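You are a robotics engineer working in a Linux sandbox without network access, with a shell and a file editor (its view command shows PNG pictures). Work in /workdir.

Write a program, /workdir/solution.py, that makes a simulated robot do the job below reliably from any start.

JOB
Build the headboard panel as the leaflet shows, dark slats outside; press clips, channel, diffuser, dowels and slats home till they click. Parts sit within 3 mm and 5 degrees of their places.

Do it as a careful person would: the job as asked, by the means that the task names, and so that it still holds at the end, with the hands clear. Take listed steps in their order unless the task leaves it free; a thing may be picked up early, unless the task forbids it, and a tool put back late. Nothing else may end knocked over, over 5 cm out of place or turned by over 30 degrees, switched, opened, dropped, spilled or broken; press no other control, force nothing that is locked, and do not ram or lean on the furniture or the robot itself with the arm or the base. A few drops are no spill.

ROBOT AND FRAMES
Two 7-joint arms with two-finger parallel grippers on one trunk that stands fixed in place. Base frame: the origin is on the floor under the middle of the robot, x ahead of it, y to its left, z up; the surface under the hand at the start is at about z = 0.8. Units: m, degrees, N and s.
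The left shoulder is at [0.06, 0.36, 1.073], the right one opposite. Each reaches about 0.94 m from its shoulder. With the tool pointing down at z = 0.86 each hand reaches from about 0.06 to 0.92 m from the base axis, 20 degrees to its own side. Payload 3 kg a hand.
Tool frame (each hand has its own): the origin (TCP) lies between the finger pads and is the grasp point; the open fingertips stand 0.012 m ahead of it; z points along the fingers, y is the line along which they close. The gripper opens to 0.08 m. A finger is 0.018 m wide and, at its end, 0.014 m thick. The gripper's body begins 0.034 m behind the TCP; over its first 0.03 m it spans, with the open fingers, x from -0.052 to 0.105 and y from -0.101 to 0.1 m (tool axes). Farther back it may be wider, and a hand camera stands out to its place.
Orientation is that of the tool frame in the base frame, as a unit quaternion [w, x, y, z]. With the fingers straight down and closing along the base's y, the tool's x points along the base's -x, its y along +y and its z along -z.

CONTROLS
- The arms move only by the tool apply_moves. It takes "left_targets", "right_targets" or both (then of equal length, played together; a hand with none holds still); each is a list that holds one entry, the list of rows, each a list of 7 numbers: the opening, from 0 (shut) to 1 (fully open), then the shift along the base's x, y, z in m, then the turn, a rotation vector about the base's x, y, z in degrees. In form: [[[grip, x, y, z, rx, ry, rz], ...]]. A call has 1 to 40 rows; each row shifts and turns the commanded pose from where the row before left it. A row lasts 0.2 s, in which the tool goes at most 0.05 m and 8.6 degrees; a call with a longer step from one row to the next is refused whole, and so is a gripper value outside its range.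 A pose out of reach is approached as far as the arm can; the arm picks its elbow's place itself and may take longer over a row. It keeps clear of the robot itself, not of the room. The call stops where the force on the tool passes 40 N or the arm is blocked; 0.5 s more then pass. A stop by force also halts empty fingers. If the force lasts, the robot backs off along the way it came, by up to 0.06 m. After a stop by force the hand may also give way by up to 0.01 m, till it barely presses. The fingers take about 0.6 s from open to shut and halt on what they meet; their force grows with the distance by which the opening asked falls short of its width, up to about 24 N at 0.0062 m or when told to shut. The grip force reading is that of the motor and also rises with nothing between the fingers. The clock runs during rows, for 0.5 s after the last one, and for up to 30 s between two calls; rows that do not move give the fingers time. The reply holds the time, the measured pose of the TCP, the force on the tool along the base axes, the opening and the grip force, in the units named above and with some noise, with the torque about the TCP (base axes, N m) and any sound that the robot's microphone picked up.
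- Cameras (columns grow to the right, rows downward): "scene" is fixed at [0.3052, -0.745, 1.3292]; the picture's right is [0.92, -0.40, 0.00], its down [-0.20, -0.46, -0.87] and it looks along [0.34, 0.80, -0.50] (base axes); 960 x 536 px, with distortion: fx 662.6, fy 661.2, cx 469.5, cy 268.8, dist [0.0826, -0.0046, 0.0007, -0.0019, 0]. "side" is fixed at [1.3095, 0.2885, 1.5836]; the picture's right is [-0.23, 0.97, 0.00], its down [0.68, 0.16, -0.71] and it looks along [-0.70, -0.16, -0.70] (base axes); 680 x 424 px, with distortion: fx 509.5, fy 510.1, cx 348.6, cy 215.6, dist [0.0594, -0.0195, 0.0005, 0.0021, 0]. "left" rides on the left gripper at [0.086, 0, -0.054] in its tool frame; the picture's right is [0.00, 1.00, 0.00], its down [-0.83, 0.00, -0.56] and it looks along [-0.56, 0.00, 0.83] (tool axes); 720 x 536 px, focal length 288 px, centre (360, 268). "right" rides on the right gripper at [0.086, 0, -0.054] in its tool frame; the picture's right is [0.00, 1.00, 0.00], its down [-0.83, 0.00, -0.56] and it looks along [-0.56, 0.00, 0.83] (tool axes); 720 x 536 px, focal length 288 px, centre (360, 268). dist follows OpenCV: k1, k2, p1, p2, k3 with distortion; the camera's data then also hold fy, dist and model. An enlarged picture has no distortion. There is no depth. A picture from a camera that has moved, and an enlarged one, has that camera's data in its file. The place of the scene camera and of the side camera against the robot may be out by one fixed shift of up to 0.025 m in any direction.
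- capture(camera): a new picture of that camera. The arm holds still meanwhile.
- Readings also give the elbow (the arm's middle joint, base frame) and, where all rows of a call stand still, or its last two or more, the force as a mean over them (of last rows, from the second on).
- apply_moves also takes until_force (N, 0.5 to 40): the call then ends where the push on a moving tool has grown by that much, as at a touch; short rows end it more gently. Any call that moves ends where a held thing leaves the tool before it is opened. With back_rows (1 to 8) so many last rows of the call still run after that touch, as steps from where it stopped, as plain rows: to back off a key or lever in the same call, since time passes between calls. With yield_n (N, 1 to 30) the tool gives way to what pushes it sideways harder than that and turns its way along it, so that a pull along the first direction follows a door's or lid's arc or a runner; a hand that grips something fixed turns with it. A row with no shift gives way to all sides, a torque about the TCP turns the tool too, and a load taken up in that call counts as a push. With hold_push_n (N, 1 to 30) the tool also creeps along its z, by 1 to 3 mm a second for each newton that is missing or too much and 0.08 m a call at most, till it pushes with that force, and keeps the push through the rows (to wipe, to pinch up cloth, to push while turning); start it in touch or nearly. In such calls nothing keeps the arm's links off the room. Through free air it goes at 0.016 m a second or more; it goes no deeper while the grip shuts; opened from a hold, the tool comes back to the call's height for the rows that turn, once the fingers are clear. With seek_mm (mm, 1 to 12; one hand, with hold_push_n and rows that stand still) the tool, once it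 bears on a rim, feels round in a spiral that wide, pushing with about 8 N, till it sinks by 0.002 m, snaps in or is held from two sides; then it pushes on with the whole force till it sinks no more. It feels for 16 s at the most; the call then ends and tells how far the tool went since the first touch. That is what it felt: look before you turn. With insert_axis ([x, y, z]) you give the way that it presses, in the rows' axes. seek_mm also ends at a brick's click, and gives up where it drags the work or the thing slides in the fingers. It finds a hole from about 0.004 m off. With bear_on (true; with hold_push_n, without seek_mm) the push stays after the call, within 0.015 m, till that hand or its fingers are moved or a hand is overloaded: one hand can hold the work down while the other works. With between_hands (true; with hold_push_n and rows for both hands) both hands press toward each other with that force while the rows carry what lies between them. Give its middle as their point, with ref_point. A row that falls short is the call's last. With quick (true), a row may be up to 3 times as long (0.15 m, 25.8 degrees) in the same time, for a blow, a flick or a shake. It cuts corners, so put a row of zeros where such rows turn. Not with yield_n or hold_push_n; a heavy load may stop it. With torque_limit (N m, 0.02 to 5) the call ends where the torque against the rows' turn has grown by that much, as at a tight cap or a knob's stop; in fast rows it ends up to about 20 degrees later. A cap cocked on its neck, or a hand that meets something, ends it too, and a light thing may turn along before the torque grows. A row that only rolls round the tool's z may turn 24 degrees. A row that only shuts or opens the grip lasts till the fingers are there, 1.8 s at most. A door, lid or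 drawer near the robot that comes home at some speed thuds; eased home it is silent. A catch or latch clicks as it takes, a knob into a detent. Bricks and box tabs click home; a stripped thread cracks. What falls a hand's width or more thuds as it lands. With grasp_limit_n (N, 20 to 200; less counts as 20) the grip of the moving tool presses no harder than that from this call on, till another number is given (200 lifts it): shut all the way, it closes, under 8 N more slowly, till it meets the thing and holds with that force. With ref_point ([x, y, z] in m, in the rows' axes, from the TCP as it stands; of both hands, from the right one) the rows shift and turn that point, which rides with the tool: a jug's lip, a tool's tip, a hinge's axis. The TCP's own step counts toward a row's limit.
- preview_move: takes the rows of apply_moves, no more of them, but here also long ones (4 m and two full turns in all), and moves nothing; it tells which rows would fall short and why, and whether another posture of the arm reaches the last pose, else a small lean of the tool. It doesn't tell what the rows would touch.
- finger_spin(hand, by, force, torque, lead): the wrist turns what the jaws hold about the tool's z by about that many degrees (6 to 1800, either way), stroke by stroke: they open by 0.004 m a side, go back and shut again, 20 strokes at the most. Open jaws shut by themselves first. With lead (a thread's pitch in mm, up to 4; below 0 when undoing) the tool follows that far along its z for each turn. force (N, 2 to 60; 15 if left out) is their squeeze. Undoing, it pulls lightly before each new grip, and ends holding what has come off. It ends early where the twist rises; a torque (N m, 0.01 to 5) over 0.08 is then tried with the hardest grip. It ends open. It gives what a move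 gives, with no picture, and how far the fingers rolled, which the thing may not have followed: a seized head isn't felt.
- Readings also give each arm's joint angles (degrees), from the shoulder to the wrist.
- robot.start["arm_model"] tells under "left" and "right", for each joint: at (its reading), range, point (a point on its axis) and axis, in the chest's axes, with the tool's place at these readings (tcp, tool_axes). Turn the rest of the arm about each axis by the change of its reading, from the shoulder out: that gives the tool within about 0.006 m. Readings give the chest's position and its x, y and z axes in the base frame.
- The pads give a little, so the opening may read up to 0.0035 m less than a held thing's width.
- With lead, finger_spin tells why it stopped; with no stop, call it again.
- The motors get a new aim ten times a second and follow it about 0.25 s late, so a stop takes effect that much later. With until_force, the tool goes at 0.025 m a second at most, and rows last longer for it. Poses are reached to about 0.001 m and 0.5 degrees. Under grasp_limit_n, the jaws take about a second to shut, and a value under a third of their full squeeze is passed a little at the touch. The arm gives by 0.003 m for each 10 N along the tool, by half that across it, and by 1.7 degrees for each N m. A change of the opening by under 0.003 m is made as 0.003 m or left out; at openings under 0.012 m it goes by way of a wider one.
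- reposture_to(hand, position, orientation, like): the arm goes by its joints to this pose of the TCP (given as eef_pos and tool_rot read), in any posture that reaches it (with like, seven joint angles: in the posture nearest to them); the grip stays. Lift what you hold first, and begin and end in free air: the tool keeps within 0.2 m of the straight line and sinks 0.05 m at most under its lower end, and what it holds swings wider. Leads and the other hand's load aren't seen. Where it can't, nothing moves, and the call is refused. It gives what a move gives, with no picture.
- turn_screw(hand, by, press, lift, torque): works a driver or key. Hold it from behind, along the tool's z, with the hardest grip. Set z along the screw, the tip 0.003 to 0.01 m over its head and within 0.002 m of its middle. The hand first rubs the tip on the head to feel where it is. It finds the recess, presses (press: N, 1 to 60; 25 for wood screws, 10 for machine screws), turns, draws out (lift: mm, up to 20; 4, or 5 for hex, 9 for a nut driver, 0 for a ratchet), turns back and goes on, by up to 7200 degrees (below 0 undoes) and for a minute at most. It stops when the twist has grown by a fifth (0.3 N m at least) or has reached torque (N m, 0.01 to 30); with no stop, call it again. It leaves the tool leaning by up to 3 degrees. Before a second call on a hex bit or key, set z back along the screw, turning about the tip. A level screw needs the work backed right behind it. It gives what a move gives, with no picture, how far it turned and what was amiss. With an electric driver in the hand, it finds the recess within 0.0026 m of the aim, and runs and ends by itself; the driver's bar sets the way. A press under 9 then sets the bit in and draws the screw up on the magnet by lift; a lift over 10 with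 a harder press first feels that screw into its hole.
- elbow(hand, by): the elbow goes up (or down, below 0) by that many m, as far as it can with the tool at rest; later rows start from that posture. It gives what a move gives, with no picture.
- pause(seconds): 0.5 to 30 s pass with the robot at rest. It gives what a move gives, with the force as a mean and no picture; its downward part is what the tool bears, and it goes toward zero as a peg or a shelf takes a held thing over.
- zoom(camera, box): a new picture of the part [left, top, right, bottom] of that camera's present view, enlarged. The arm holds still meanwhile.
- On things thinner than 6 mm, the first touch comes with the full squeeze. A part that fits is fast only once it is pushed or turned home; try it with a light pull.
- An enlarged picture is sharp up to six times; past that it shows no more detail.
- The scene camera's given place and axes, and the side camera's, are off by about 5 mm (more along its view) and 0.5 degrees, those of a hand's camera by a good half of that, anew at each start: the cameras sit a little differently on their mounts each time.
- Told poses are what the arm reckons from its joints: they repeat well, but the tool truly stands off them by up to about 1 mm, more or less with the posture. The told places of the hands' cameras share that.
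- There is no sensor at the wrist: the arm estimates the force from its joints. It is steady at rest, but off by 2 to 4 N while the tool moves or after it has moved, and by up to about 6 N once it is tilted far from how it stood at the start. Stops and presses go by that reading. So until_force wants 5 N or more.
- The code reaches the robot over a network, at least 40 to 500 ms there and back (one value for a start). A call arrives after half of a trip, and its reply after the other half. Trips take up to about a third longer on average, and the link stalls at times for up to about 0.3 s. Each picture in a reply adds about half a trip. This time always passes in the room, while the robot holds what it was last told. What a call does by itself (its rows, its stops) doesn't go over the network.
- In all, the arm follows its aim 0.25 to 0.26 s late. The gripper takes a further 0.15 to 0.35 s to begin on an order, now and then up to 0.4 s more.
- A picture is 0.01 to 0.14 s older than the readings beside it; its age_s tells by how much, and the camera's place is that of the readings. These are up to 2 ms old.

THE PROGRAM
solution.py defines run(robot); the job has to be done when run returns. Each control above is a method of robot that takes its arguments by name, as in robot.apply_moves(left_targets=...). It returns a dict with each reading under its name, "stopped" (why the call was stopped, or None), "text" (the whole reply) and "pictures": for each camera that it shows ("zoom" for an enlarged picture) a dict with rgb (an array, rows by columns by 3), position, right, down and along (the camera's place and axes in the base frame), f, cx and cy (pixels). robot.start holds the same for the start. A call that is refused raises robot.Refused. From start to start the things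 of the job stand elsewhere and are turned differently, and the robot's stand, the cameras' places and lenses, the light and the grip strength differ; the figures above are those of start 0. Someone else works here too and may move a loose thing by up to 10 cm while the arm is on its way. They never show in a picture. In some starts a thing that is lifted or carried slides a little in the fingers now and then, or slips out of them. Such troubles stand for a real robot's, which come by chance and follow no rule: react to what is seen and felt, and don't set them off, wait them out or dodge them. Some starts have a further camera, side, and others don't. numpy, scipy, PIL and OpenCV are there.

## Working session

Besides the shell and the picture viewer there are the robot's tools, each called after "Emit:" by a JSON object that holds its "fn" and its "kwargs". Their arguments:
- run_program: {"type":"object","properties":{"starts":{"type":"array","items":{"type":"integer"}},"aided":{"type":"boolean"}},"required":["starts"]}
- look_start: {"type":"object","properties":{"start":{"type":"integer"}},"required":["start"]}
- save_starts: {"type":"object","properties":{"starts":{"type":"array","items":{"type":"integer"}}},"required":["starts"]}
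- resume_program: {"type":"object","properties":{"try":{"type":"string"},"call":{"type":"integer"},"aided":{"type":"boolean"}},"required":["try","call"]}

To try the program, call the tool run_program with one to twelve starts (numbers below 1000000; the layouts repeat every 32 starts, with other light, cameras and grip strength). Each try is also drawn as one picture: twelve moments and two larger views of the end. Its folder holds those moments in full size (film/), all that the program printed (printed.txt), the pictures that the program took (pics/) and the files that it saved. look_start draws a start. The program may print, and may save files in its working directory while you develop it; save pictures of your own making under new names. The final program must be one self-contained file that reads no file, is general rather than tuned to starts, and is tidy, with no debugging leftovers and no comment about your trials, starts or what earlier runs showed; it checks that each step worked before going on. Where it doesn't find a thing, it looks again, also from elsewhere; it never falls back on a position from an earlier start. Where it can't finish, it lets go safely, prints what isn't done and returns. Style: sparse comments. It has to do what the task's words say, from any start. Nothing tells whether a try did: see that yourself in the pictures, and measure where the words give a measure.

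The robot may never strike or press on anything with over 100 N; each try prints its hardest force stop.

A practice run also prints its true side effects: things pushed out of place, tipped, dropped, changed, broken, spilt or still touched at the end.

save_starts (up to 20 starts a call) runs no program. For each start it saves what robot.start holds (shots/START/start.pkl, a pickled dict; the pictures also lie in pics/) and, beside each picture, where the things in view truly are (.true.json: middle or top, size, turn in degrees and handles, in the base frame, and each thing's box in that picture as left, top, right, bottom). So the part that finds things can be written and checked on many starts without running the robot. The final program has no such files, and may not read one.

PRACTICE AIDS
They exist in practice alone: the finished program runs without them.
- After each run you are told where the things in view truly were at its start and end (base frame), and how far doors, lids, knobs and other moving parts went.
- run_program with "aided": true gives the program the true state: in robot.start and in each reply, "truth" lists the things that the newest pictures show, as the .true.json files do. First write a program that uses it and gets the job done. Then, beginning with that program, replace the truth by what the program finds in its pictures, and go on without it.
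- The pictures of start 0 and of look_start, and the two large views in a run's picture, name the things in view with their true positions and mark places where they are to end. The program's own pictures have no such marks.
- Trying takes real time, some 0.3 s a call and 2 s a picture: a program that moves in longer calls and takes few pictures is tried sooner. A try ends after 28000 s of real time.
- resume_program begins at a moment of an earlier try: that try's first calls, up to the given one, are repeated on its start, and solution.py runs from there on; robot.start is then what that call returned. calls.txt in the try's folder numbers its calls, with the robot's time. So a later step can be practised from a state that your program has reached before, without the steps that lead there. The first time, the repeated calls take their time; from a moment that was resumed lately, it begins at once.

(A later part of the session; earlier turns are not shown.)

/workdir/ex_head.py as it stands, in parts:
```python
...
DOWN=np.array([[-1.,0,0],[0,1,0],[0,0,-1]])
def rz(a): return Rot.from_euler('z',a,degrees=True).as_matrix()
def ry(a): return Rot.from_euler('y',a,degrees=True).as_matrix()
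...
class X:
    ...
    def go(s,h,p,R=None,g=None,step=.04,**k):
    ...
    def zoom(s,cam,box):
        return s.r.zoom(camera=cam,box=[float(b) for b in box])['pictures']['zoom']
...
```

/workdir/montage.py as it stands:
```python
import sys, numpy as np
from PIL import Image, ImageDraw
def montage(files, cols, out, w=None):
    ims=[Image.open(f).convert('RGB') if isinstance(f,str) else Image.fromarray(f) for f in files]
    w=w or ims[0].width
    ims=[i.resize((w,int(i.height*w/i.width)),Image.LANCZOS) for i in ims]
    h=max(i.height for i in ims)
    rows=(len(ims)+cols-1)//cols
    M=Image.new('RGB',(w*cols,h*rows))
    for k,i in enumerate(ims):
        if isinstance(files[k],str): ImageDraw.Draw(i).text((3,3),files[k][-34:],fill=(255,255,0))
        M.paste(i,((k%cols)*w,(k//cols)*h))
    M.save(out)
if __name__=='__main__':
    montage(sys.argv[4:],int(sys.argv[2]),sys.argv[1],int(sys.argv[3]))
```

```bash
cd /workdir; ls runs/003_start0/pics/*.png; cat runs/003_start0/calls.txt | cut -c1-150 | head -8; P=runs/003_start0/pics; python3 -c "
from PIL import Image
import glob
f=sorted(glob.glob('$P/*zoom.png'))
print(f,[Image.open(i).size for i in f])
im=Image.open(f[0]).rotate(180); im.resize((im.width*2,im.height*2),Image.LANCZOS).save('m.png')
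from montage import montage
montage(f[1:],3,'m2.png',640)
"; cat $P/003_zoom.json
```

```text
runs/003_start0/pics/000_left.png
runs/003_start0/pics/000_right.png
runs/003_start0/pics/000_scene.png
runs/003_start0/pics/000_side.png
runs/003_start0/pics/002_left.png
runs/003_start0/pics/003_left.png
runs/003_start0/pics/004_zoom.png
runs/003_start0/pics/008_right.png
runs/003_start0/pics/009_zoom.png
runs/003_start0/pics/010_right.png
runs/003_start0/pics/011_zoom.png
runs/003_start0/pics/013_right.png
runs/003_start0/pics/014_zoom.png
runs/003_start0/pics/016_right.png
runs/003_start0/pics/017_zoom.png
runs/003_start0/pics/018_right.png
runs/003_start0/pics/019_zoom.png
runs/003_start0/pics/020_right.png
runs/003_start0/pics/022_zoom.png
runs/003_start0/pics/024_right.png
runs/003_start0/pics/025_zoom.png
runs/003_start0/pics/027_left.png
runs/003_start0/pics/028_zoom.png
1 2.2 s apply_moves
2 2.4 s capture
3 2.5 s capture
4 2.7 s zoom
5 4.8 s apply_moves
6 7.7 s apply_moves
7 7.8 s capture
8 7.9 s zoom
['runs/003_start0/pics/004_zoom.png', 'runs/003_start0/pics/009_zoom.png', 'runs/003_start0/pics/011_zoom.png', 'runs/003_start0/pics/014_zoom.png', 'runs/003_start0/pics/017_zoom.png', 'runs/003_start0/pics/019_zoom.png', 'runs/003_start0/pics/022_zoom.png', 'runs/003_start0/pics/025_zoom.png', 'runs/003_start0/pics/028_zoom.png'] [(720, 536), (720, 536), (720, 536), (720, 536), (720, 536), (720, 536), (720, 536), (720, 536), (720, 536)]cat: runs/003_start0/pics/003_zoom.json: No such file or directory
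```

View /workdir/m.png

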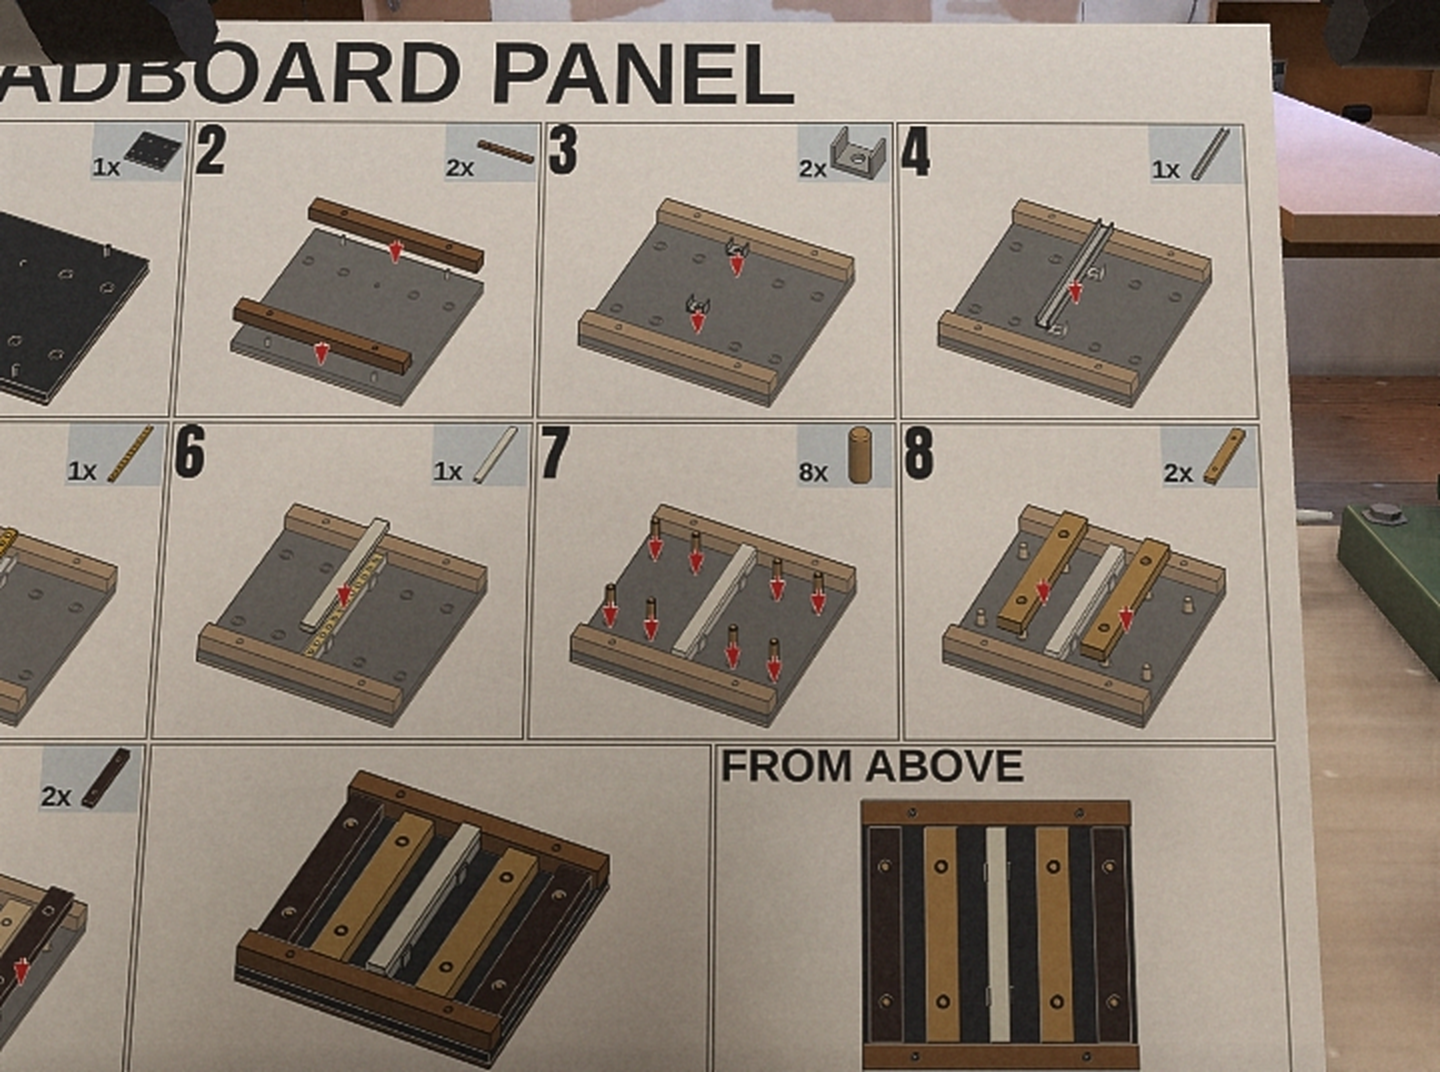

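View /workdir/m2.png

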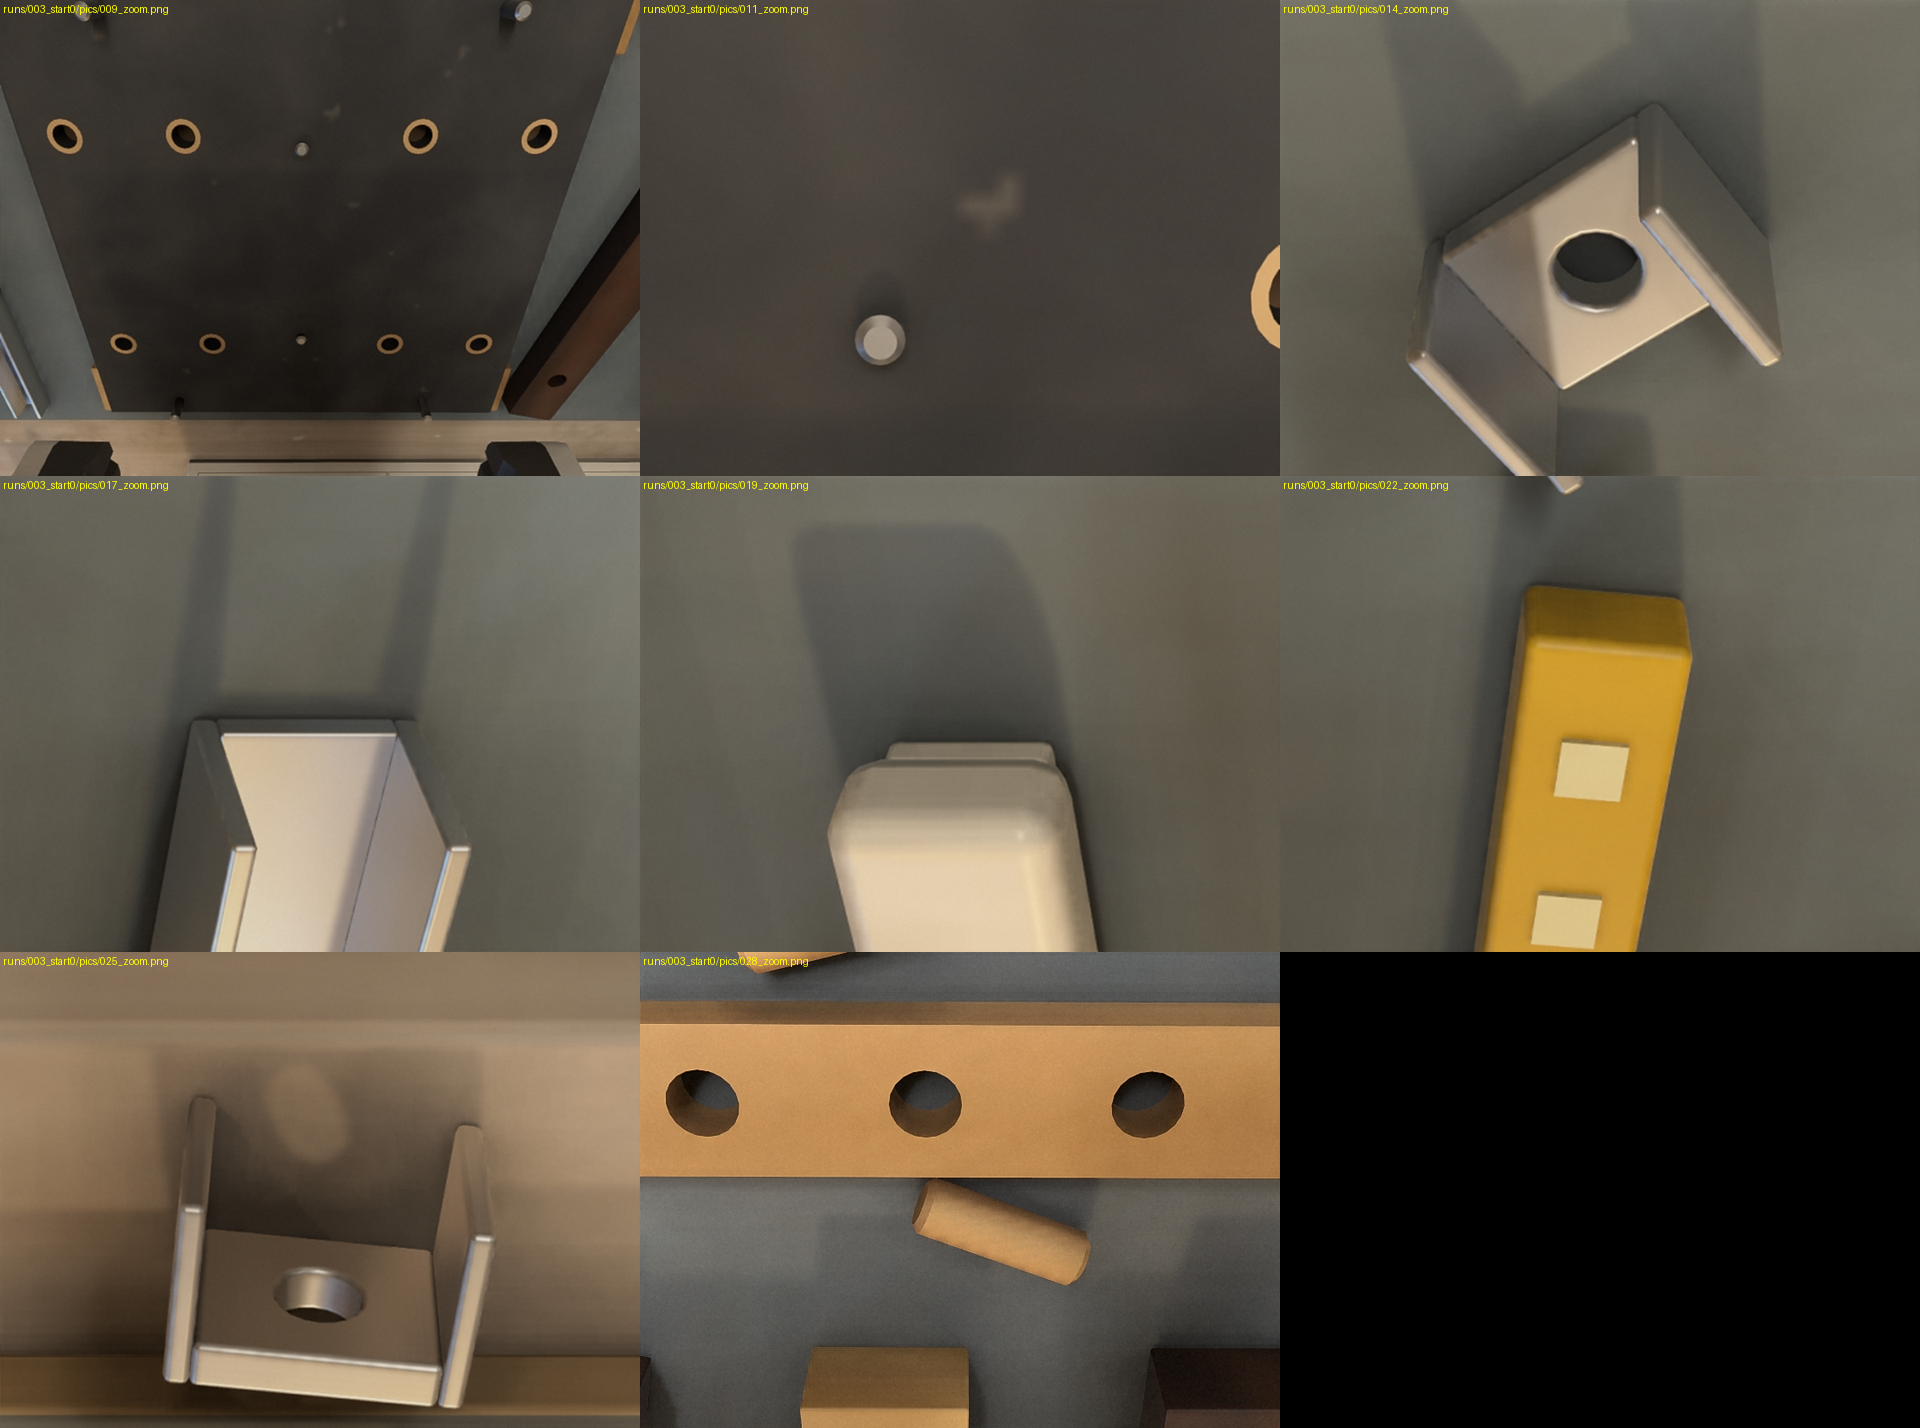

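```bash
cd /workdir; cat runs/003_start0/pics/010_right.json runs/003_start0/pics/011_zoom.json; echo
cat ex_head.py > solution.py; cat >> solution.py <<'EOF'
def run(robot):
    x=X(robot); D=[]
    def snap(h,tag,box=None):
        r=robot.capture(camera=h) if box is None else robot.zoom(camera=h,box=box)
        r['tag']=tag; r['hand']=h; r.pop('truth',None); D.append(r)
    x.go('left',[0.55,0.36,1.07],DOWN)
    for h,s in (('right',1),('left',-1)):
        for p,yaw,tilt in (([0.70,0.05,0.95],0,0),([0.70,0.05,1.02],0,0),([0.66,0.0,0.92],0,0),([0.70,0.09,0.92],0,0),([0.68,0.05,0.95],45*s,0),([0.68,0.05,0.95],90*s,0),([0.68,0.05,0.95],-45*s,0),([0.68,0.05,0.95],-80*s,0),([0.68,0.05,0.95],0,20),([0.68,0.05,0.95],0,-15)):
            x.go(h,p,rz(yaw)@ry(tilt)@DOWN)
            robot.pause(seconds=.5)
            snap(h,'board')
        x.go(h,[0.66,0.05,0.95],DOWN)
        for g in (1,.5,.2,0):
            x.go(h,[0.66,0.05,0.95],DOWN,g=g); robot.pause(seconds=1)
            snap(h,'finger',[180,250,540,518])
        if h=='right':
            x.go(h,[0.55,-0.25,0.95],rz(-23)@DOWN,g=1)
            x.zoom('scene',[300,0,720,400])
            x.go(h,[0.55,-0.25,0.95],rz(67)@DOWN,g=.3)
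            x.zoom('scene',[300,0,720,400])
        x.go(h,[0.55,-0.36*s,1.07],DOWN)
    pickle.dump(D,open('D.pkl','wb'))
EOF
```

```text
{"position": [0.5744, 0.0484, 1.0353], "right": [-0.0016, 1.0, 0.0006], "down": [0.8254, 0.0009, 0.5645], "along": [0.5645, 0.0013, -0.8254], "f": 288.1, "cx": 360.0, "cy": 268.0, "age_s": 0.027}{"position": [0.5744, 0.0484, 1.0353], "right": [-0.0016, 1.0, 0.0005], "down": [0.8254, 0.001, 0.5645], "along": [0.5645, 0.0013, -0.8254], "f": 1878.8, "cx": 257.6, "cy": 947.5, "age_s": 0.047}
```

Emit:
{"fn": "run_program", "kwargs": {"starts": [0]}}

```text
start 0: the program ran to its end; ended at 100 s after 93 calls; force stops 0; side effects: none; picture: runs/004_start0/film.png
truly, at the start (base frame, m): oak edge rail middle [0.69, -0.295, 0.82], turned 0.0 degrees; oak edge rail middle [0.69, -0.35, 0.82], turned 0.0 degrees; yellow diode bar middle [0.69, -0.189, 0.813], turned -96.0 degrees; steel channel clip middle [0.525, -0.082, 0.808], turned -97.0 degrees; steel channel clip middle [0.568, -0.179, 0.817], turned -54.0 degrees; aluminium light channel middle [0.725, -0.135, 0.816], turned -90.0 degrees; opal diffuser middle [0.725, -0.239, 0.815], turned -90.0 degrees; slat dowel middle [0.557, 0.525, 0.805], turned 105.0 degrees; slat dowel middle [0.784, 0.536, 0.805], turned 42.0 degrees; slat dowel middle [0.643, 0.421, 0.814], turned 80.0 degrees; slat dowel middle [0.668, 0.51, 0.805], turned 162.0 degrees; slat dowel middle [0.532, 0.24, 0.811], turned 143.0 degrees; slat dowel middle [0.548, 0.301, 0.814], turned 14.0 degrees; slat dowel middle [0.601, 0.326, 0.814], turned -22.0 degrees; slat dowel middle [0.526, 0.016, 0.805], turned 16.0 degrees; pale oak slat middle [0.766, 0.444, 0.818], turned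 106.0 degrees
truly, at the end (base frame, m): oak edge rail middle [0.69, -0.295, 0.82], turned 0.0 degrees; oak edge rail middle [0.69, -0.35, 0.82], turned 0.0 degrees; yellow diode bar middle [0.69, -0.189, 0.813], turned -96.0 degrees; steel channel clip middle [0.525, -0.082, 0.808], turned -97.0 degrees; steel channel clip middle [0.568, -0.179, 0.817], turned -54.0 degrees; aluminium light channel middle [0.725, -0.135, 0.816], turned -90.0 degrees; opal diffuser middle [0.725, -0.239, 0.815], turned -90.0 degrees; slat dowel middle [0.557, 0.525, 0.805], turned 105.0 degrees; slat dowel middle [0.784, 0.536, 0.805], turned 42.0 degrees; slat dowel middle [0.643, 0.421, 0.814], turned 80.0 degrees; slat dowel middle [0.668, 0.51, 0.805], turned 162.0 degrees; slat dowel middle [0.532, 0.24, 0.811], turned 143.0 degrees; slat dowel middle [0.548, 0.301, 0.814], turned 14.0 degrees; slat dowel middle [0.601, 0.326, 0.814], turned -22.0 degrees; slat dowel middle [0.526, 0.016, 0.805], turned 16.0 degrees; pale oak slat middle [0.766, 0.444, 0.818], turned 106.0 degrees
 -0.4, 41.8, 36.4] []
go right [ 0.55 -0.25  0.95] err [ 1.1  0.1 -0.1] [-0.45 -0.16  0.41] None [0.8, 2.7, -0.2] 0.0239 [9.1, 2.4, 3.7, 135.3, -0.9, 42.3, -54.0] []
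go right [ 0.55 -0.36  1.07] err [-0.1  0.2 -0.1] [ 0.23 -0.34 -0.23] None [1.0, 1.4, -1.2] 0.0239 [0.8, -9.8, -0.9, 130.0, 0.1, 59.5, 0.1] []
go left [0.7  0.05 0.95] err [-0.5 -0.2 -0.4] [0.11 0.11 0.11] None [0.9, 1.9, -0.9] 0.08 [18.7, 36.0, 9.2, 85.0, -6.3, 59.7, 29.4] []
go left [0.7  0.05 1.02] err [-0.1  0.8  0.2] [0. 0. 0.] None [1.0, 1.2, 0.4] 0.08 [18.5, 32.1, 9.6, 80.8, -5.5, 67.6, 28.8] []
go left [0.66 0.   0.92] err [ 0.8 -0.3  0.1] [0.11 0.   0.11] None [1.5, 1.5, -1.3] 0.08 [23.0, 36.2, 9.8, 89.4, -7.1, 55.1, 35.1] []
go left [0.7  0.09 0.92] err [-0.2 -0.5  0.9] [-0.23  0.   -0.23] None [0.6, -0.2, -0.1] 0.08 [15.8, 34.9, 8.5, 91.4, -5.7, 54.1, 26.0] []
go left [0.68 0.05 0.95] err [ 0.8  0.9 -0.4] [ 0.06 -0.15 -0.03] None [1.0, 1.8, -0.5] 0.08 [12.7, 33.3, 16.8, 90.8, -11.0, 57.4, -12.1] []
go left [0.68 0.05 0.95] err [ 0.   0.3 -0.8] [ 0.24  0.24 -0.16] None [0.7, 0.9, 0.0] 0.08 [6.9, 34.8, 24.2, 90.2, -16.1, 58.8, -54.5] []
go left [0.68 0.05 0.95] err [-0.9 -0.7 -0.1] [ 0.04 -0.11  0.54] None [1.1, 2.1, -0.8] 0.08 [25.7, 32.1, 1.2, 91.0, -0.8, 57.0, 72.7] []
go left [0.68 0.05 0.95] err [0.2 0.7 0.2] [ 0.    0.   -0.39] None [1.3, 1.6, -0.5] 0.08 [30.2, 32.2, -4.5, 90.8, 2.8, 57.1, 104.5] []
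go left [0.68 0.05 0.95] err [ 0.4 -0.1 -0.5] [-0.15 -0.42 -0.21] None [2.1, 1.0, -0.8] 0.08 [17.3, 46.5, 11.1, 65.1, 0.5, 86.6, 25.9] []
go left [0.68 0.05 0.95] err [-0.2 -0.4  0.5] [-0.04  0.18  0.34] None [1.1, 2.0, 0.2] 0.08 [23.4, 26.8, 4.5, 103.5, -14.7, 37.4, 38.3] []
go left [0.66 0.05 0.95] err [-0.7 -1.1 -0.5] [ 0.23 -0.23 -0.11] None [0.9, 0.8, 0.0] 0.08 [19.9, 29.4, 8.8, 95.9, -5.6, 55.1, 30.7] []
go left [0.66 0.05 0.95] err [ 0.4  0.2 -0.3] [-0.23  0.   -0.11] None [1.1, 0.9, 0.0] 0.08 [19.5, 29.3, 9.0, 95.9, -5.1, 55.1, 30.2] []
go left [0.66 0.05 0.95] err [0.5 0.1 0.1] [ 0.    0.46 -0.11] None [0.8, -0.4, -0.6] 0.04 [19.6, 29.6, 9.0, 95.4, -5.1, 55.9, 30.2] []
go left [0.66 0.05 0.95] err [0.4 0.1 0. ] [ 0.23 -0.23  0.46] None [0.6, -0.3, -0.6] 0.0161 [19.9, 29.3, 8.7, 95.9, -5.6, 55.2, 31.1] []
go left [0.66 0.05 0.95] err [-0.6  0.5 -0.1] [-0.23  0.   -0.11] None [1.0, 0.2, -0.2] 0.0 [19.5, 29.1, 9.0, 96.2, -5.1, 55.0, 30.2] []
go left [0.55 0.36 1.07] err [-0.9 -0.3  0.6] [ 0.11 -0.11 -0.23] None [2.2, -0.2, -0.5] 0.0 [1.8, -9.9, -1.7, 130.0, -0.4, 59.8, 0.1] []
```

```bash
cd /workdir; python3 -c "
import pickle,glob
from montage import montage
D=pickle.load(open('runs/004_start0/D.pkl','rb'))
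F=[list(d['pictures'].values())[0]['rgb'] for d in D if d['tag']=='finger']
z=[f for f in sorted(glob.glob('runs/004_start0/pics/*zoom.png'))]
print(z); print(D[0].keys()); print(D[0]['text'])
montage([F[0],F[2],F[3],F[4],F[6],F[7]],3,'m.png',600)
montage(z[4:6],2,'m2.png',900)
"; head -40 runs/004_start0/printed.txt | cut -c1-150
```

```text
['runs/004_start0/pics/041_zoom.png', 'runs/004_start0/pics/045_zoom.png', 'runs/004_start0/pics/048_zoom.png', 'runs/004_start0/pics/052_zoom.png', 'runs/004_start0/pics/054_zoom.png', 'runs/004_start0/pics/057_zoom.png', 'runs/004_start0/pics/098_zoom.png', 'runs/004_start0/pics/101_zoom.png', 'runs/004_start0/pics/105_zoom.png', 'runs/004_start0/pics/108_zoom.png']
dict_keys(['stopped', 'text', 'taken', 'pictures', 'tag', 'hand'])
taken
go left [0.55 0.36 1.07] err [-0.2  0.1 -0.2] [0.   0.   0.11] None [1.0, 0.6, -0.6] 0.08 [0.5, -9.7, -0.5, 129.8, -0.1, 59.9, 0.1] []
go right [0.7  0.05 0.95] err [0.  0.2 0.3] [-0.11  0.    0.  ] None [1.1, 1.5, -1.2] 0.08 [27.1, 46.9, 8.7, 66.1, -7.0, 67.4, 35.8] []
go right [0.7  0.05 1.02] err [ 0.3  0.  -0.2] [ 0.   -0.11  0.  ] None [1.6, 0.9, -1.7] 0.08 [27.4, 44.4, 8.8, 60.2, -6.4, 75.7, 35.3] []
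go right [0.66 0.   0.92] err [ 0.  -1.  -0.3] [ 0.11 -0.11 -0.11] None [0.4, 1.5, -1.2] 0.08 [23.9, 35.7, 8.6, 90.1, -6.2, 54.5, 34.5] []
go right [0.7  0.09 0.92] err [0.  0.2 0.6] [-0.11  0.11  0.  ] None [0.9, 0.2, -0.8] 0.08 [30.7, 55.5, 8.1, 55.3, -7.2, 69.8, 37.9] []
go right [0.68 0.05 0.95] err [ 0.   0.5 -0.9] [0.11 0.04 0.18] None [0.5, 1.2, -0.2] 0.08 [22.5, 43.6, 15.9, 73.2, -12.0, 64.8, -5.9] []
go right [0.68 0.05 0.95] err [ 0.4 -0.4 -0.4] [-0.24 -0.08 -0.16] None [0.6, 1.5, -0.9] 0.08 [17.8, 44.8, 22.9, 73.0, -17.8, 65.7, -47.9] []
go right [0.68 0.05 0.95] err [ 0.4 -0.7  0.3] [ 0.06 -0.15 -0.03] None [-0.6, 1.1, -0.5] 0.08 [33.4, 42.3, 0.1, 73.8, -0.2, 63.9, 78.7] []
go right [0.68 0.05 0.95] err [-1.1  0.5  0. ] [ 0.01 -0.16  0.14] None [-0.2, 0.9, -0.3] 0.08 [37.6, 42.3, -5.7, 74.0, 4.2, 63.8, 111.4] []
go right [0.68 0.05 0.95] err [ 0.  -1.  -0.8] [-0.98 -1.09 -5.53] None [1.3, 1.3, -0.9] 0.08 [27.7, 68.0, 9.6, 26.6, 1.9, 101.2, 38.4] []
go right [0.68 0.05 0.95] err [-0.4  0.7  0.4] [-0.13 -0.06  0.1 ] None [1.1, 0.2, -1.2] 0.08 [30.7, 35.6, 5.1, 88.7, -16.7, 44.5, 45.3] []
go right [0.66 0.05 0.95] err [ 0.2 -0.7  0.2] [-0.23  0.    0.11] None [1.2, 0.6, 0.5] 0.08 [26.9, 39.1, 10.0, 79.7, -7.3, 61.9, 38.0] []
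go right [0.66 0.05 0.95] err [-0.2 -0.1  0. ] [-0.23  0.    0.11] None [1.2, 0.5, 0.5] 0.08 [26.9, 39.2, 10.0, 79.7, -7.3, 61.9, 38.1] []
go right [0.66 0.05 0.95] err [-0.4  0.1 -0.2] [ 0.34 -0.23  0.11] None [1.4, 0.4, 0.6] 0.04 [26.8, 38.9, 10.1, 80.3, -7.1, 61.1, 38.0] []
go right [0.66 0.05 0.95] err [ 0.   0.1 -0.3] [ 0.11  0.23 -0.46] None [1.3, 0.1, -0.1] 0.0161 [26.8, 39.3, 10.0, 79.6, -6.9, 61.9, 38.3] []
go right [0.66 0.05 0.95] err [0.1 0.3 0.9] [0.11 0.23 0.23] None [1.1, 0.0, -0.5] 0.0 [26.8, 39.2, 10.1, 79.5, -7.0, 62.0, 37.8] []
go right [ 0.55 -0.25  0.95] err [-1.1  0.3 -0.5] [-0.2  -0.43 -0.32] None [0.3, 2.1, 0.1] 0.0796 [11.3, 2.0, 1.5, 135.9, -0.4, 41.8, 36.4] []
go right [ 0.55 -0.25  0.95] err [ 1.1  0.1 -0.1] [-0.45 -0.16  0.41] None [0.8, 2.7, -0.2] 0.0239 [9.1, 2.4, 3.7, 135.3, -0.9, 42.3, -54.0] []
go right [ 0.55 -0.36  1.07] err [-0.1  0.2 -0.1] [ 0.23 -0.34 -0.23] None [1.0, 1.4, -1.2] 0.0239 [0.8, -9.8, -0.9, 130.0, 0.1, 59.5, 0.1] []
go left [0.7  0.05 0.95] err [-0.5 -0.2 -0.4] [0.11 0.11 0.11] None [0.9, 1.9, -0.9] 0.08 [18.7, 36.0, 9.2, 85.0, -6.3, 59.7, 29.4] []
go left [0.7  0.05 1.02] err [-0.1  0.8  0.2] [0. 0. 0.] None [1.0, 1.2, 0.4] 0.08 [18.5, 32.1, 9.6, 80.8, -5.5, 67.6, 28.8] []
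go left [0.66 0.   0.92] err [ 0.8 -0.3  0.1] [0.11 0.   0.11] None [1.5, 1.5, -1.3] 0.08 [23.0, 36.2, 9.8, 89.4, -7.1, 55.1, 35.1] []
go left [0.7  0.09 0.92] err [-0.2 -0.5  0.9] [-0.23  0.   -0.23] None [0.6, -0.2, -0.1] 0.08 [15.8, 34.9, 8.5, 91.4, -5.7, 54.1, 26.0] []
go left [0.68 0.05 0.95] err [ 0.8  0.9 -0.4] [ 0.06 -0.15 -0.03] None [1.0, 1.8, -0.5] 0.08 [12.7, 33.3, 16.8, 90.8, -11.0, 57.4, -12.1] []
go left [0.68 0.05 0.95] err [ 0.   0.3 -0.8] [ 0.24  0.24 -0.16] None [0.7, 0.9, 0.0] 0.08 [6.9, 34.8, 24.2, 90.2, -16.1, 58.8, -54.5] []
go left [0.68 0.05 0.95] err [-0.9 -0.7 -0.1] [ 0.04 -0.11  0.54] None [1.1, 2.1, -0.8] 0.08 [25.7, 32.1, 1.2, 91.0, -0.8, 57.0, 72.7] []
go left [0.68 0.05 0.95] err [0.2 0.7 0.2] [ 0.    0.   -0.39] None [1.3, 1.6, -0.5] 0.08 [30.2, 32.2, -4.5, 90.8, 2.8, 57.1, 104.5] []
go left [0.68 0.05 0.95] err [ 0.4 -0.1 -0.5] [-0.15 -0.42 -0.21] None [2.1, 1.0, -0.8] 0.08 [17.3, 46.5, 11.1, 65.1, 0.5, 86.6, 25.9] []
go left [0.68 0.05 0.95] err [-0.2 -0.4  0.5] [-0.04  0.18  0.34] None [1.1, 2.0, 0.2] 0.08 [23.4, 26.8, 4.5, 103.5, -14.7, 37.4, 38.3] []
go left [0.66 0.05 0.95] err [-0.7 -1.1 -0.5] [ 0.23 -0.23 -0.11] None [0.9, 0.8, 0.0] 0.08 [19.9, 29.4, 8.8, 95.9, -5.6, 55.1, 30.7] []
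go left [0.66 0.05 0.95] err [ 0.4  0.2 -0.3] [-0.23  0.   -0.11] None [1.1, 0.9, 0.0] 0.08 [19.5, 29.3, 9.0, 95.9, -5.1, 55.1, 30.2] []
go left [0.66 0.05 0.95] err [0.5 0.1 0.1] [ 0.    0.46 -0.11] None [0.8, -0.4, -0.6] 0.04 [19.6, 29.6, 9.0, 95.4, -5.1, 55.9, 30.2] []
go left [0.66 0.05 0.95] err [0.4 0.1 0. ] [ 0.23 -0.23  0.46] None [0.6, -0.3, -0.6] 0.0161 [19.9, 29.3, 8.7, 95.9, -5.6, 55.2, 31.1] []
go left [0.66 0.05 0.95] err [-0.6  0.5 -0.1] [-0.23  0.   -0.11] None [1.0, 0.2, -0.2] 0.0 [19.5, 29.1, 9.0, 96.2, -5.1, 55.0, 30.2] []
go left [0.55 0.36 1.07] err [-0.9 -0.3  0.6] [ 0.11 -0.11 -0.23] None [2.2, -0.2, -0.5] 0.0 [1.8, -9.9, -1.7, 130.0, -0.4, 59.8, 0.1] []
```

View /workdir/m.png

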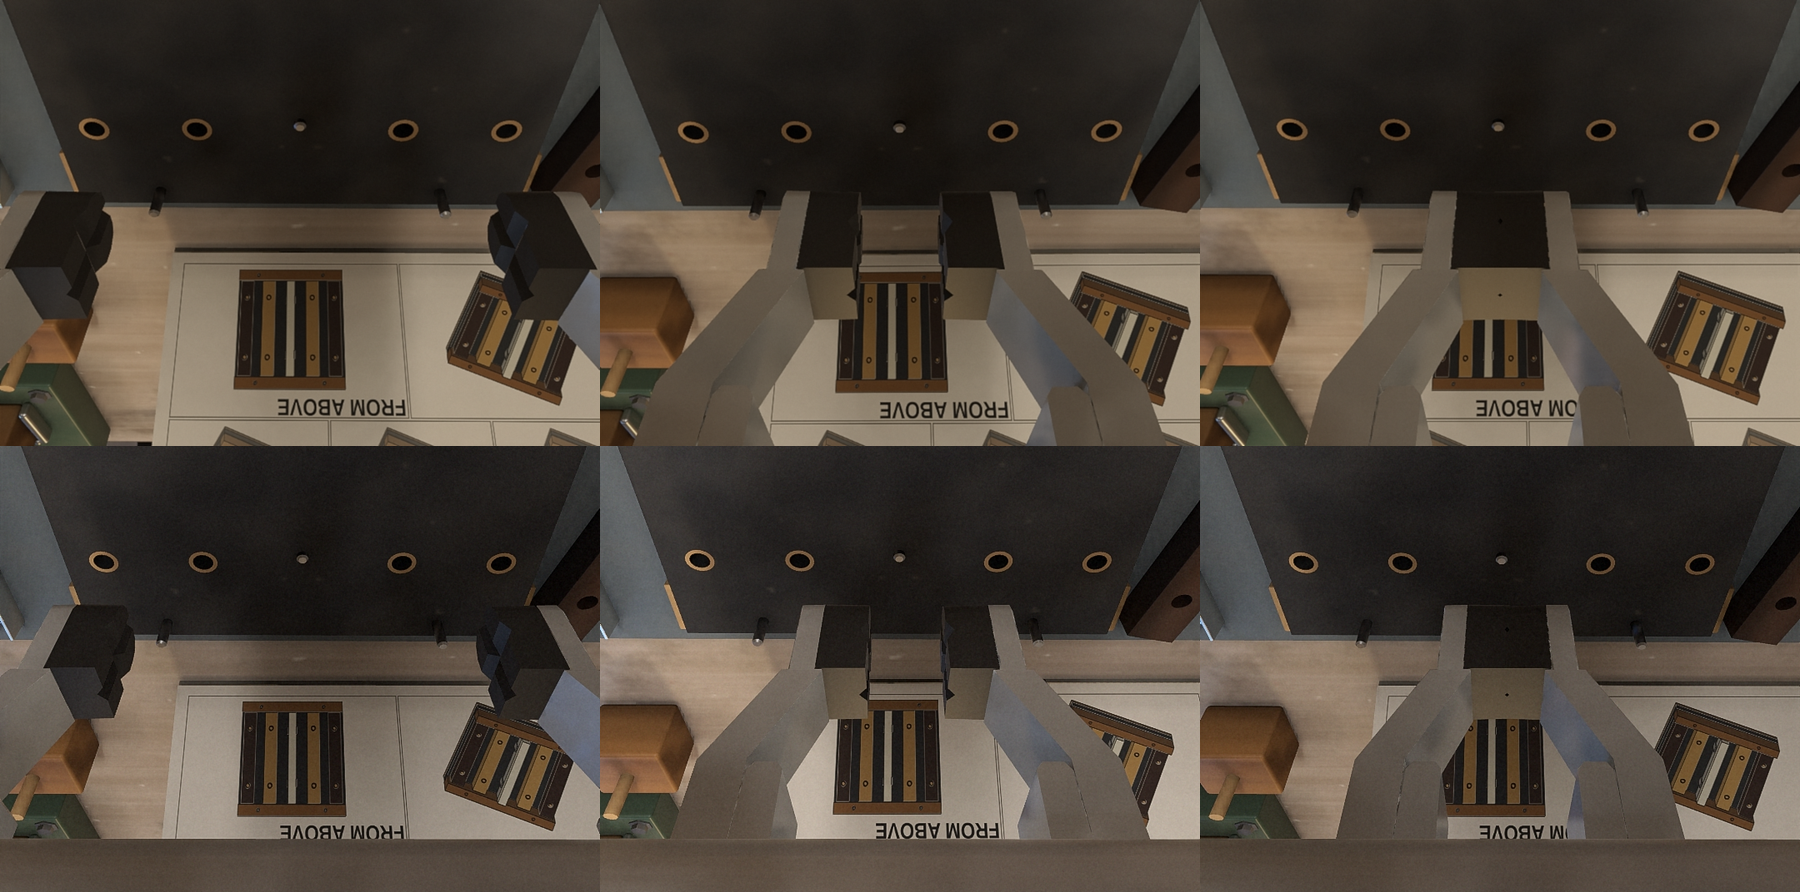

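View /workdir/m2.png

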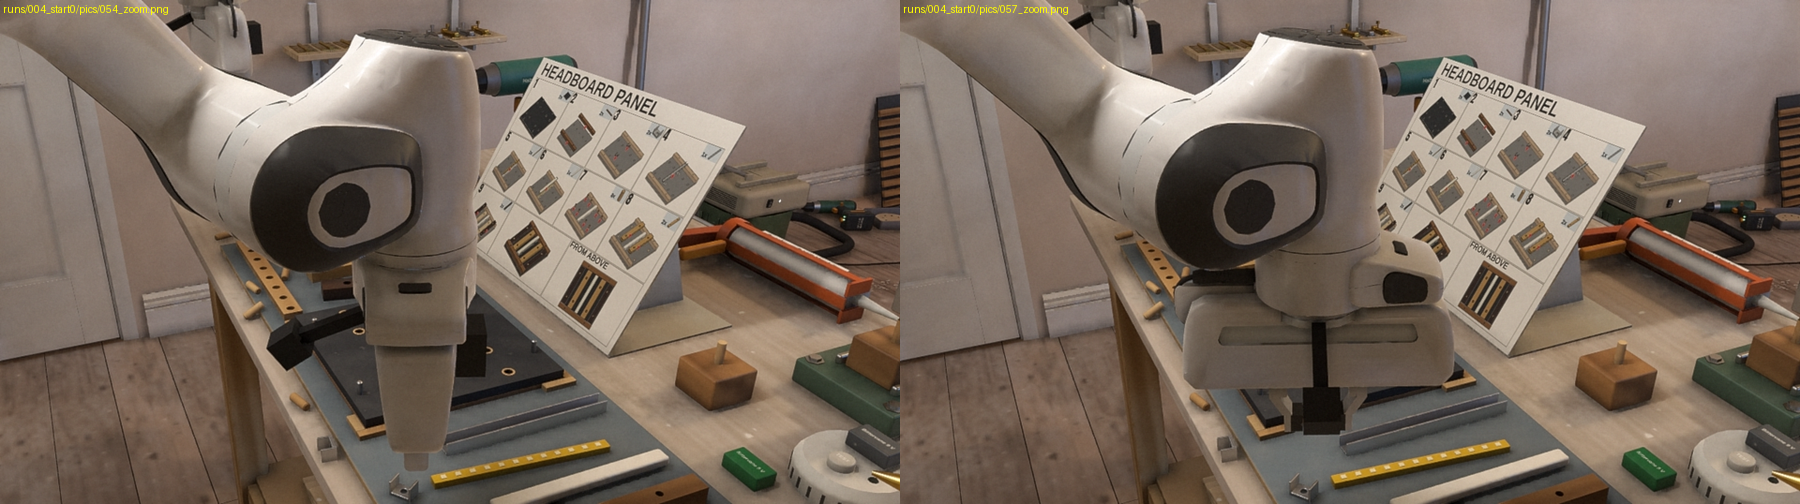

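```bash
cd /workdir; cat > cal1.py <<'EOF'
import pickle,numpy as np,cv2,sys
from scipy.optimize import least_squares
from scipy.spatial.transform import Rotation as Rot
np.set_printoptions(precision=2,suppress=True,linewidth=160)
D=pickle.load(open('runs/004_start0/D.pkl','rb'))
def cam(p): return np.array(p['position']),np.array([p['right'],p['down'],p['along']]).T
def proj(C,R,p,P):
    q=(P-C)@R; return np.stack([p['cx']+p['f']*q[...,0]/q[...,2],p['cy']+p['f']*q[...,1]/q[...,2]],-1)
def ortho(p,c,half,res,z):
    n=int(half/res); g=np.arange(-n,n+1)*res
    P=np.stack([*np.meshgrid(c[0]+g,c[1]+g,indexing='ij'),np.full((2*n+1,)*2,z)],-1)
    uv=proj(*cam(p),p,P).astype(np.float32)
    ok=(uv[...,0]>0)&(uv[...,0]<719)&(uv[...,1]>0)&(uv[...,1]<535)
    return cv2.remap(p['rgb'],uv[...,0],uv[...,1],cv2.INTER_CUBIC).astype(float),P,ok
nom=np.array([[.69+a,b,.827] for a in(-.055,.055) for b in(-.105,-.052,.052,.105)])
from montage import montage
out=[]
for d in D[:3]:
    p=d['pictures']['right']; im,P,ok=ortho(p,[.69,0],.16,.0005,.827); out.append(im.astype(np.uint8))
montage(out,3,'m.png')
EOF
python3 cal1.py
```

```text
(no output)
```

View /workdir/m.png

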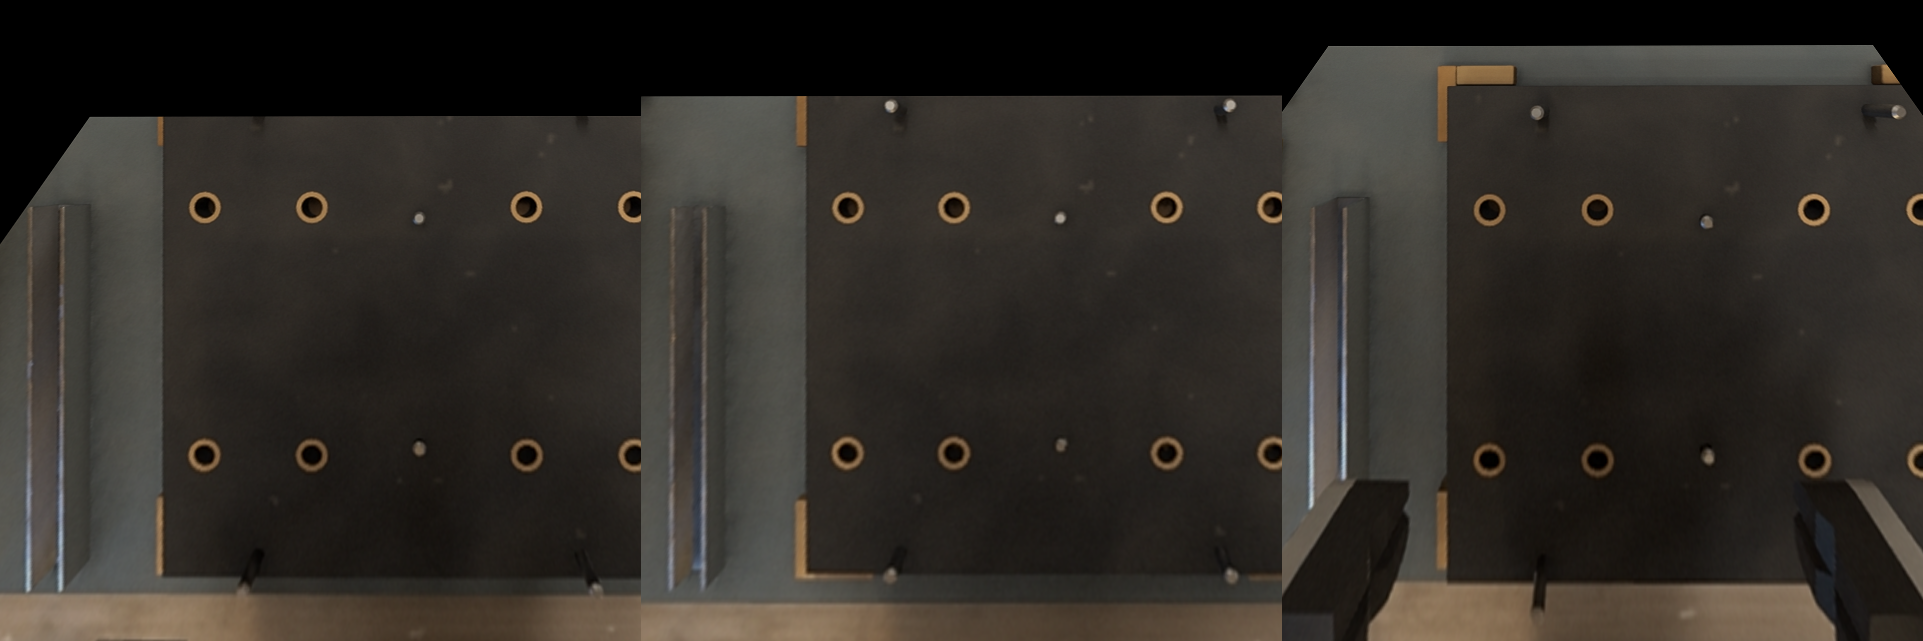

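```bash
cd /workdir; python3 - <<'EOF'
s=open('cal1.py').read()
s=s[:s.index('nom=np')]
s+='''
from scipy import ndimage as ndi
nom=np.array([[.69+a,.05+b,.831] for a in(-.06,.06) for b in(-.104,-.052,.052,.104)])
def ring(p,c):
    c=c.copy()
    im,P,ok=ortho(p,c,.022,.0004,c[2])
    g=im[...,0]-im[...,2]*.5
    r=np.hypot(*np.mgrid[-25:26,-25:26])*.4
    T=((r>5.6)&(r<7.8)).astype(np.float32)
    m=cv2.matchTemplate(g.astype(np.float32),T,cv2.TM_CCOEFF_NORMED)
    i,j=np.unravel_index(m.argmax(),m.shape)
    if m.max()<.75: return None
    c=P[i+25,j+25]
    a=np.linspace(0,2*np.pi,48,endpoint=False); u=np.stack([np.cos(a),np.sin(a),0*a],-1)
    rr=np.arange(.0062,.0100,.00005)
    G=(p['rgb'][...,0].astype(np.float32))
    for _ in range(2):
        uv=proj(*cam(p),p,c+u[:,None]*rr[:,None])
        if uv.min()<0 or uv[...,0].max()>719 or uv[...,1].max()>535: return None
        v=ndi.map_coordinates(G,[uv[...,1],uv[...,0]],order=1)
        dv=np.maximum(-np.diff(v,axis=1),0)**2
        e=(dv*(rr[1:]+rr[:-1])/2).sum(1)/dv.sum(1)
        A=np.c_[u[:,:2],np.ones(48)]
        s=np.linalg.lstsq(A,e,rcond=None)[0]
        c=c+[s[0],s[1],0]
    if np.std(e-A@s)>.0002: return None
    return proj(*cam(p),p,c),s[2]
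MOUNT=np.array([.086,0,-.054])
if __name__=='__main__':
  for h in('right','left'):
    V=[]
    for d in D:
        if d['hand']!=h or d['tag']!='board': continue
        p=d['pictures'][h]; o=[(k,ring(p,c)) for k,c in enumerate(nom)]; o=[(k,x) for k,x in o if x]
        V.append((p,[k for k,_ in o],np.array([x[0] for _,x in o])))
    def res(x,split=False):
        dR=Rot.from_rotvec(x[:3]).as_matrix(); P=nom+x[7:].reshape(8,3); r=[]
        for p,k,uv in V:
            C,R=cam(p); q=dict(p,f=p['f']*(1+x[6]*FREEF))
            z=((P[k]-C)@R)[:,2:]
            r.append(((proj(C+R@x[3:6],R@dR,q,P[k])-uv)*z/p['f']*1e3))
        return r if split else np.concatenate(r).ravel()
    for FREEF in(0,1):
        s=least_squares(res,np.zeros(31),x_scale=1e-3)
        print(h,'rot',np.degrees(s.x[:3]),'t',s.x[3:6]*1e3,'f',s.x[6]*100,'rms mm',np.std(s.fun))
        print(((nom+s.x[7:].reshape(8,3))*1e3).T)
        print([ (len(r),np.round(r.mean(0),2).tolist(),round(r.std(0).mean(),2)) for r in res(s.x,True)])
'''
open('cal1.py','w').write(s)
EOF
python3 cal1.py | sed 's/np.float64//g'
```

```text
right rot [ 0.2  -0.09  0.02] t [ 0.03 -3.2   4.43] f 8.049044927549188 rms mm 0.1828308254948931
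[[632.09 632.07 632.04 632.02 752.05 752.01 752.07 752.12]
 [-54.66  -2.64 101.36 153.49 -54.67  -2.67 101.33 153.44]
 [826.49 826.63 826.76 826.66 826.7  826.8  826.84 826.82]]
[(8, [0.25, -0.05], (0.04)), (8, [0.23, -0.13], (0.05)), (8, [-0.13, 0.03], (0.09)), (8, [-0.01, 0.09], (0.06)), (7, [0.07, -0.07], (0.07)), (7, [0.03, 0.05], (0.12)), (7, [-0.3, 0.2], (0.08)), (7, [0.14, -0.27], (0.09)), (6, [0.05, 0.07], (0.08)), (8, [-0.33, 0.08], (0.07))]
right rot [ 0.19 -0.1   0.02] t [ 0.05 -3.2   4.57] f -0.09499004441101994 rms mm 0.18241839832284681
[[632.08 632.06 632.04 632.02 752.03 752.02 752.08 752.11]
 [-54.65  -2.64 101.37 153.47 -54.68  -2.68 101.34 153.44]
 [826.51 826.64 826.77 826.7  826.74 826.82 826.85 826.86]]
[(8, [0.25, -0.05], (0.04)), (8, [0.23, -0.11], (0.05)), (8, [-0.13, 0.03], (0.09)), (8, [-0.01, 0.09], (0.07)), (7, [0.07, -0.07], (0.07)), (7, [0.03, 0.04], (0.12)), (7, [-0.3, 0.2], (0.08)), (7, [0.14, -0.27], (0.09)), (6, [0.05, 0.07], (0.07)), (8, [-0.33, 0.08], (0.07))]Traceback (most recent call last):
  File "/workdir/cal1.py", line 58, in <module>
    s=least_squares(res,np.zeros(31),x_scale=1e-3)
    return func(*args, **kwargs)
    vector_fun = VectorFunction(
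        fun_wrapped,
    ...<6 lines>...
        workers=workers
    )
    self._update_fun()
    ~~~~~~~~~~~~~~~~^^
    self.f = self.fun_wrapped(xp_copy(self.x))
             ~~~~~~~~~~~~~~~~^^^^^^^^^^^^^^^^^
    return np.atleast_1d(self.fun(x))
                         ~~~~~~~~^^^
    return self.f(x, *self.args, **self.kwargs)
           ~~~~~~^^^^^^^^^^^^^^^^^^^^^^^^^^^^^^
  File "/workdir/cal1.py", line 55, in res
    r.append(((proj(C+R@x[3:6],R@dR,q,P[k])-uv)*z/p['f']*1e3))
               ~~~~~~~~~~~~~~~~~~~~~~~~~~~~^~~
ValueError: operands could not be broadcast together with shapes (0,2) (0,) 
```

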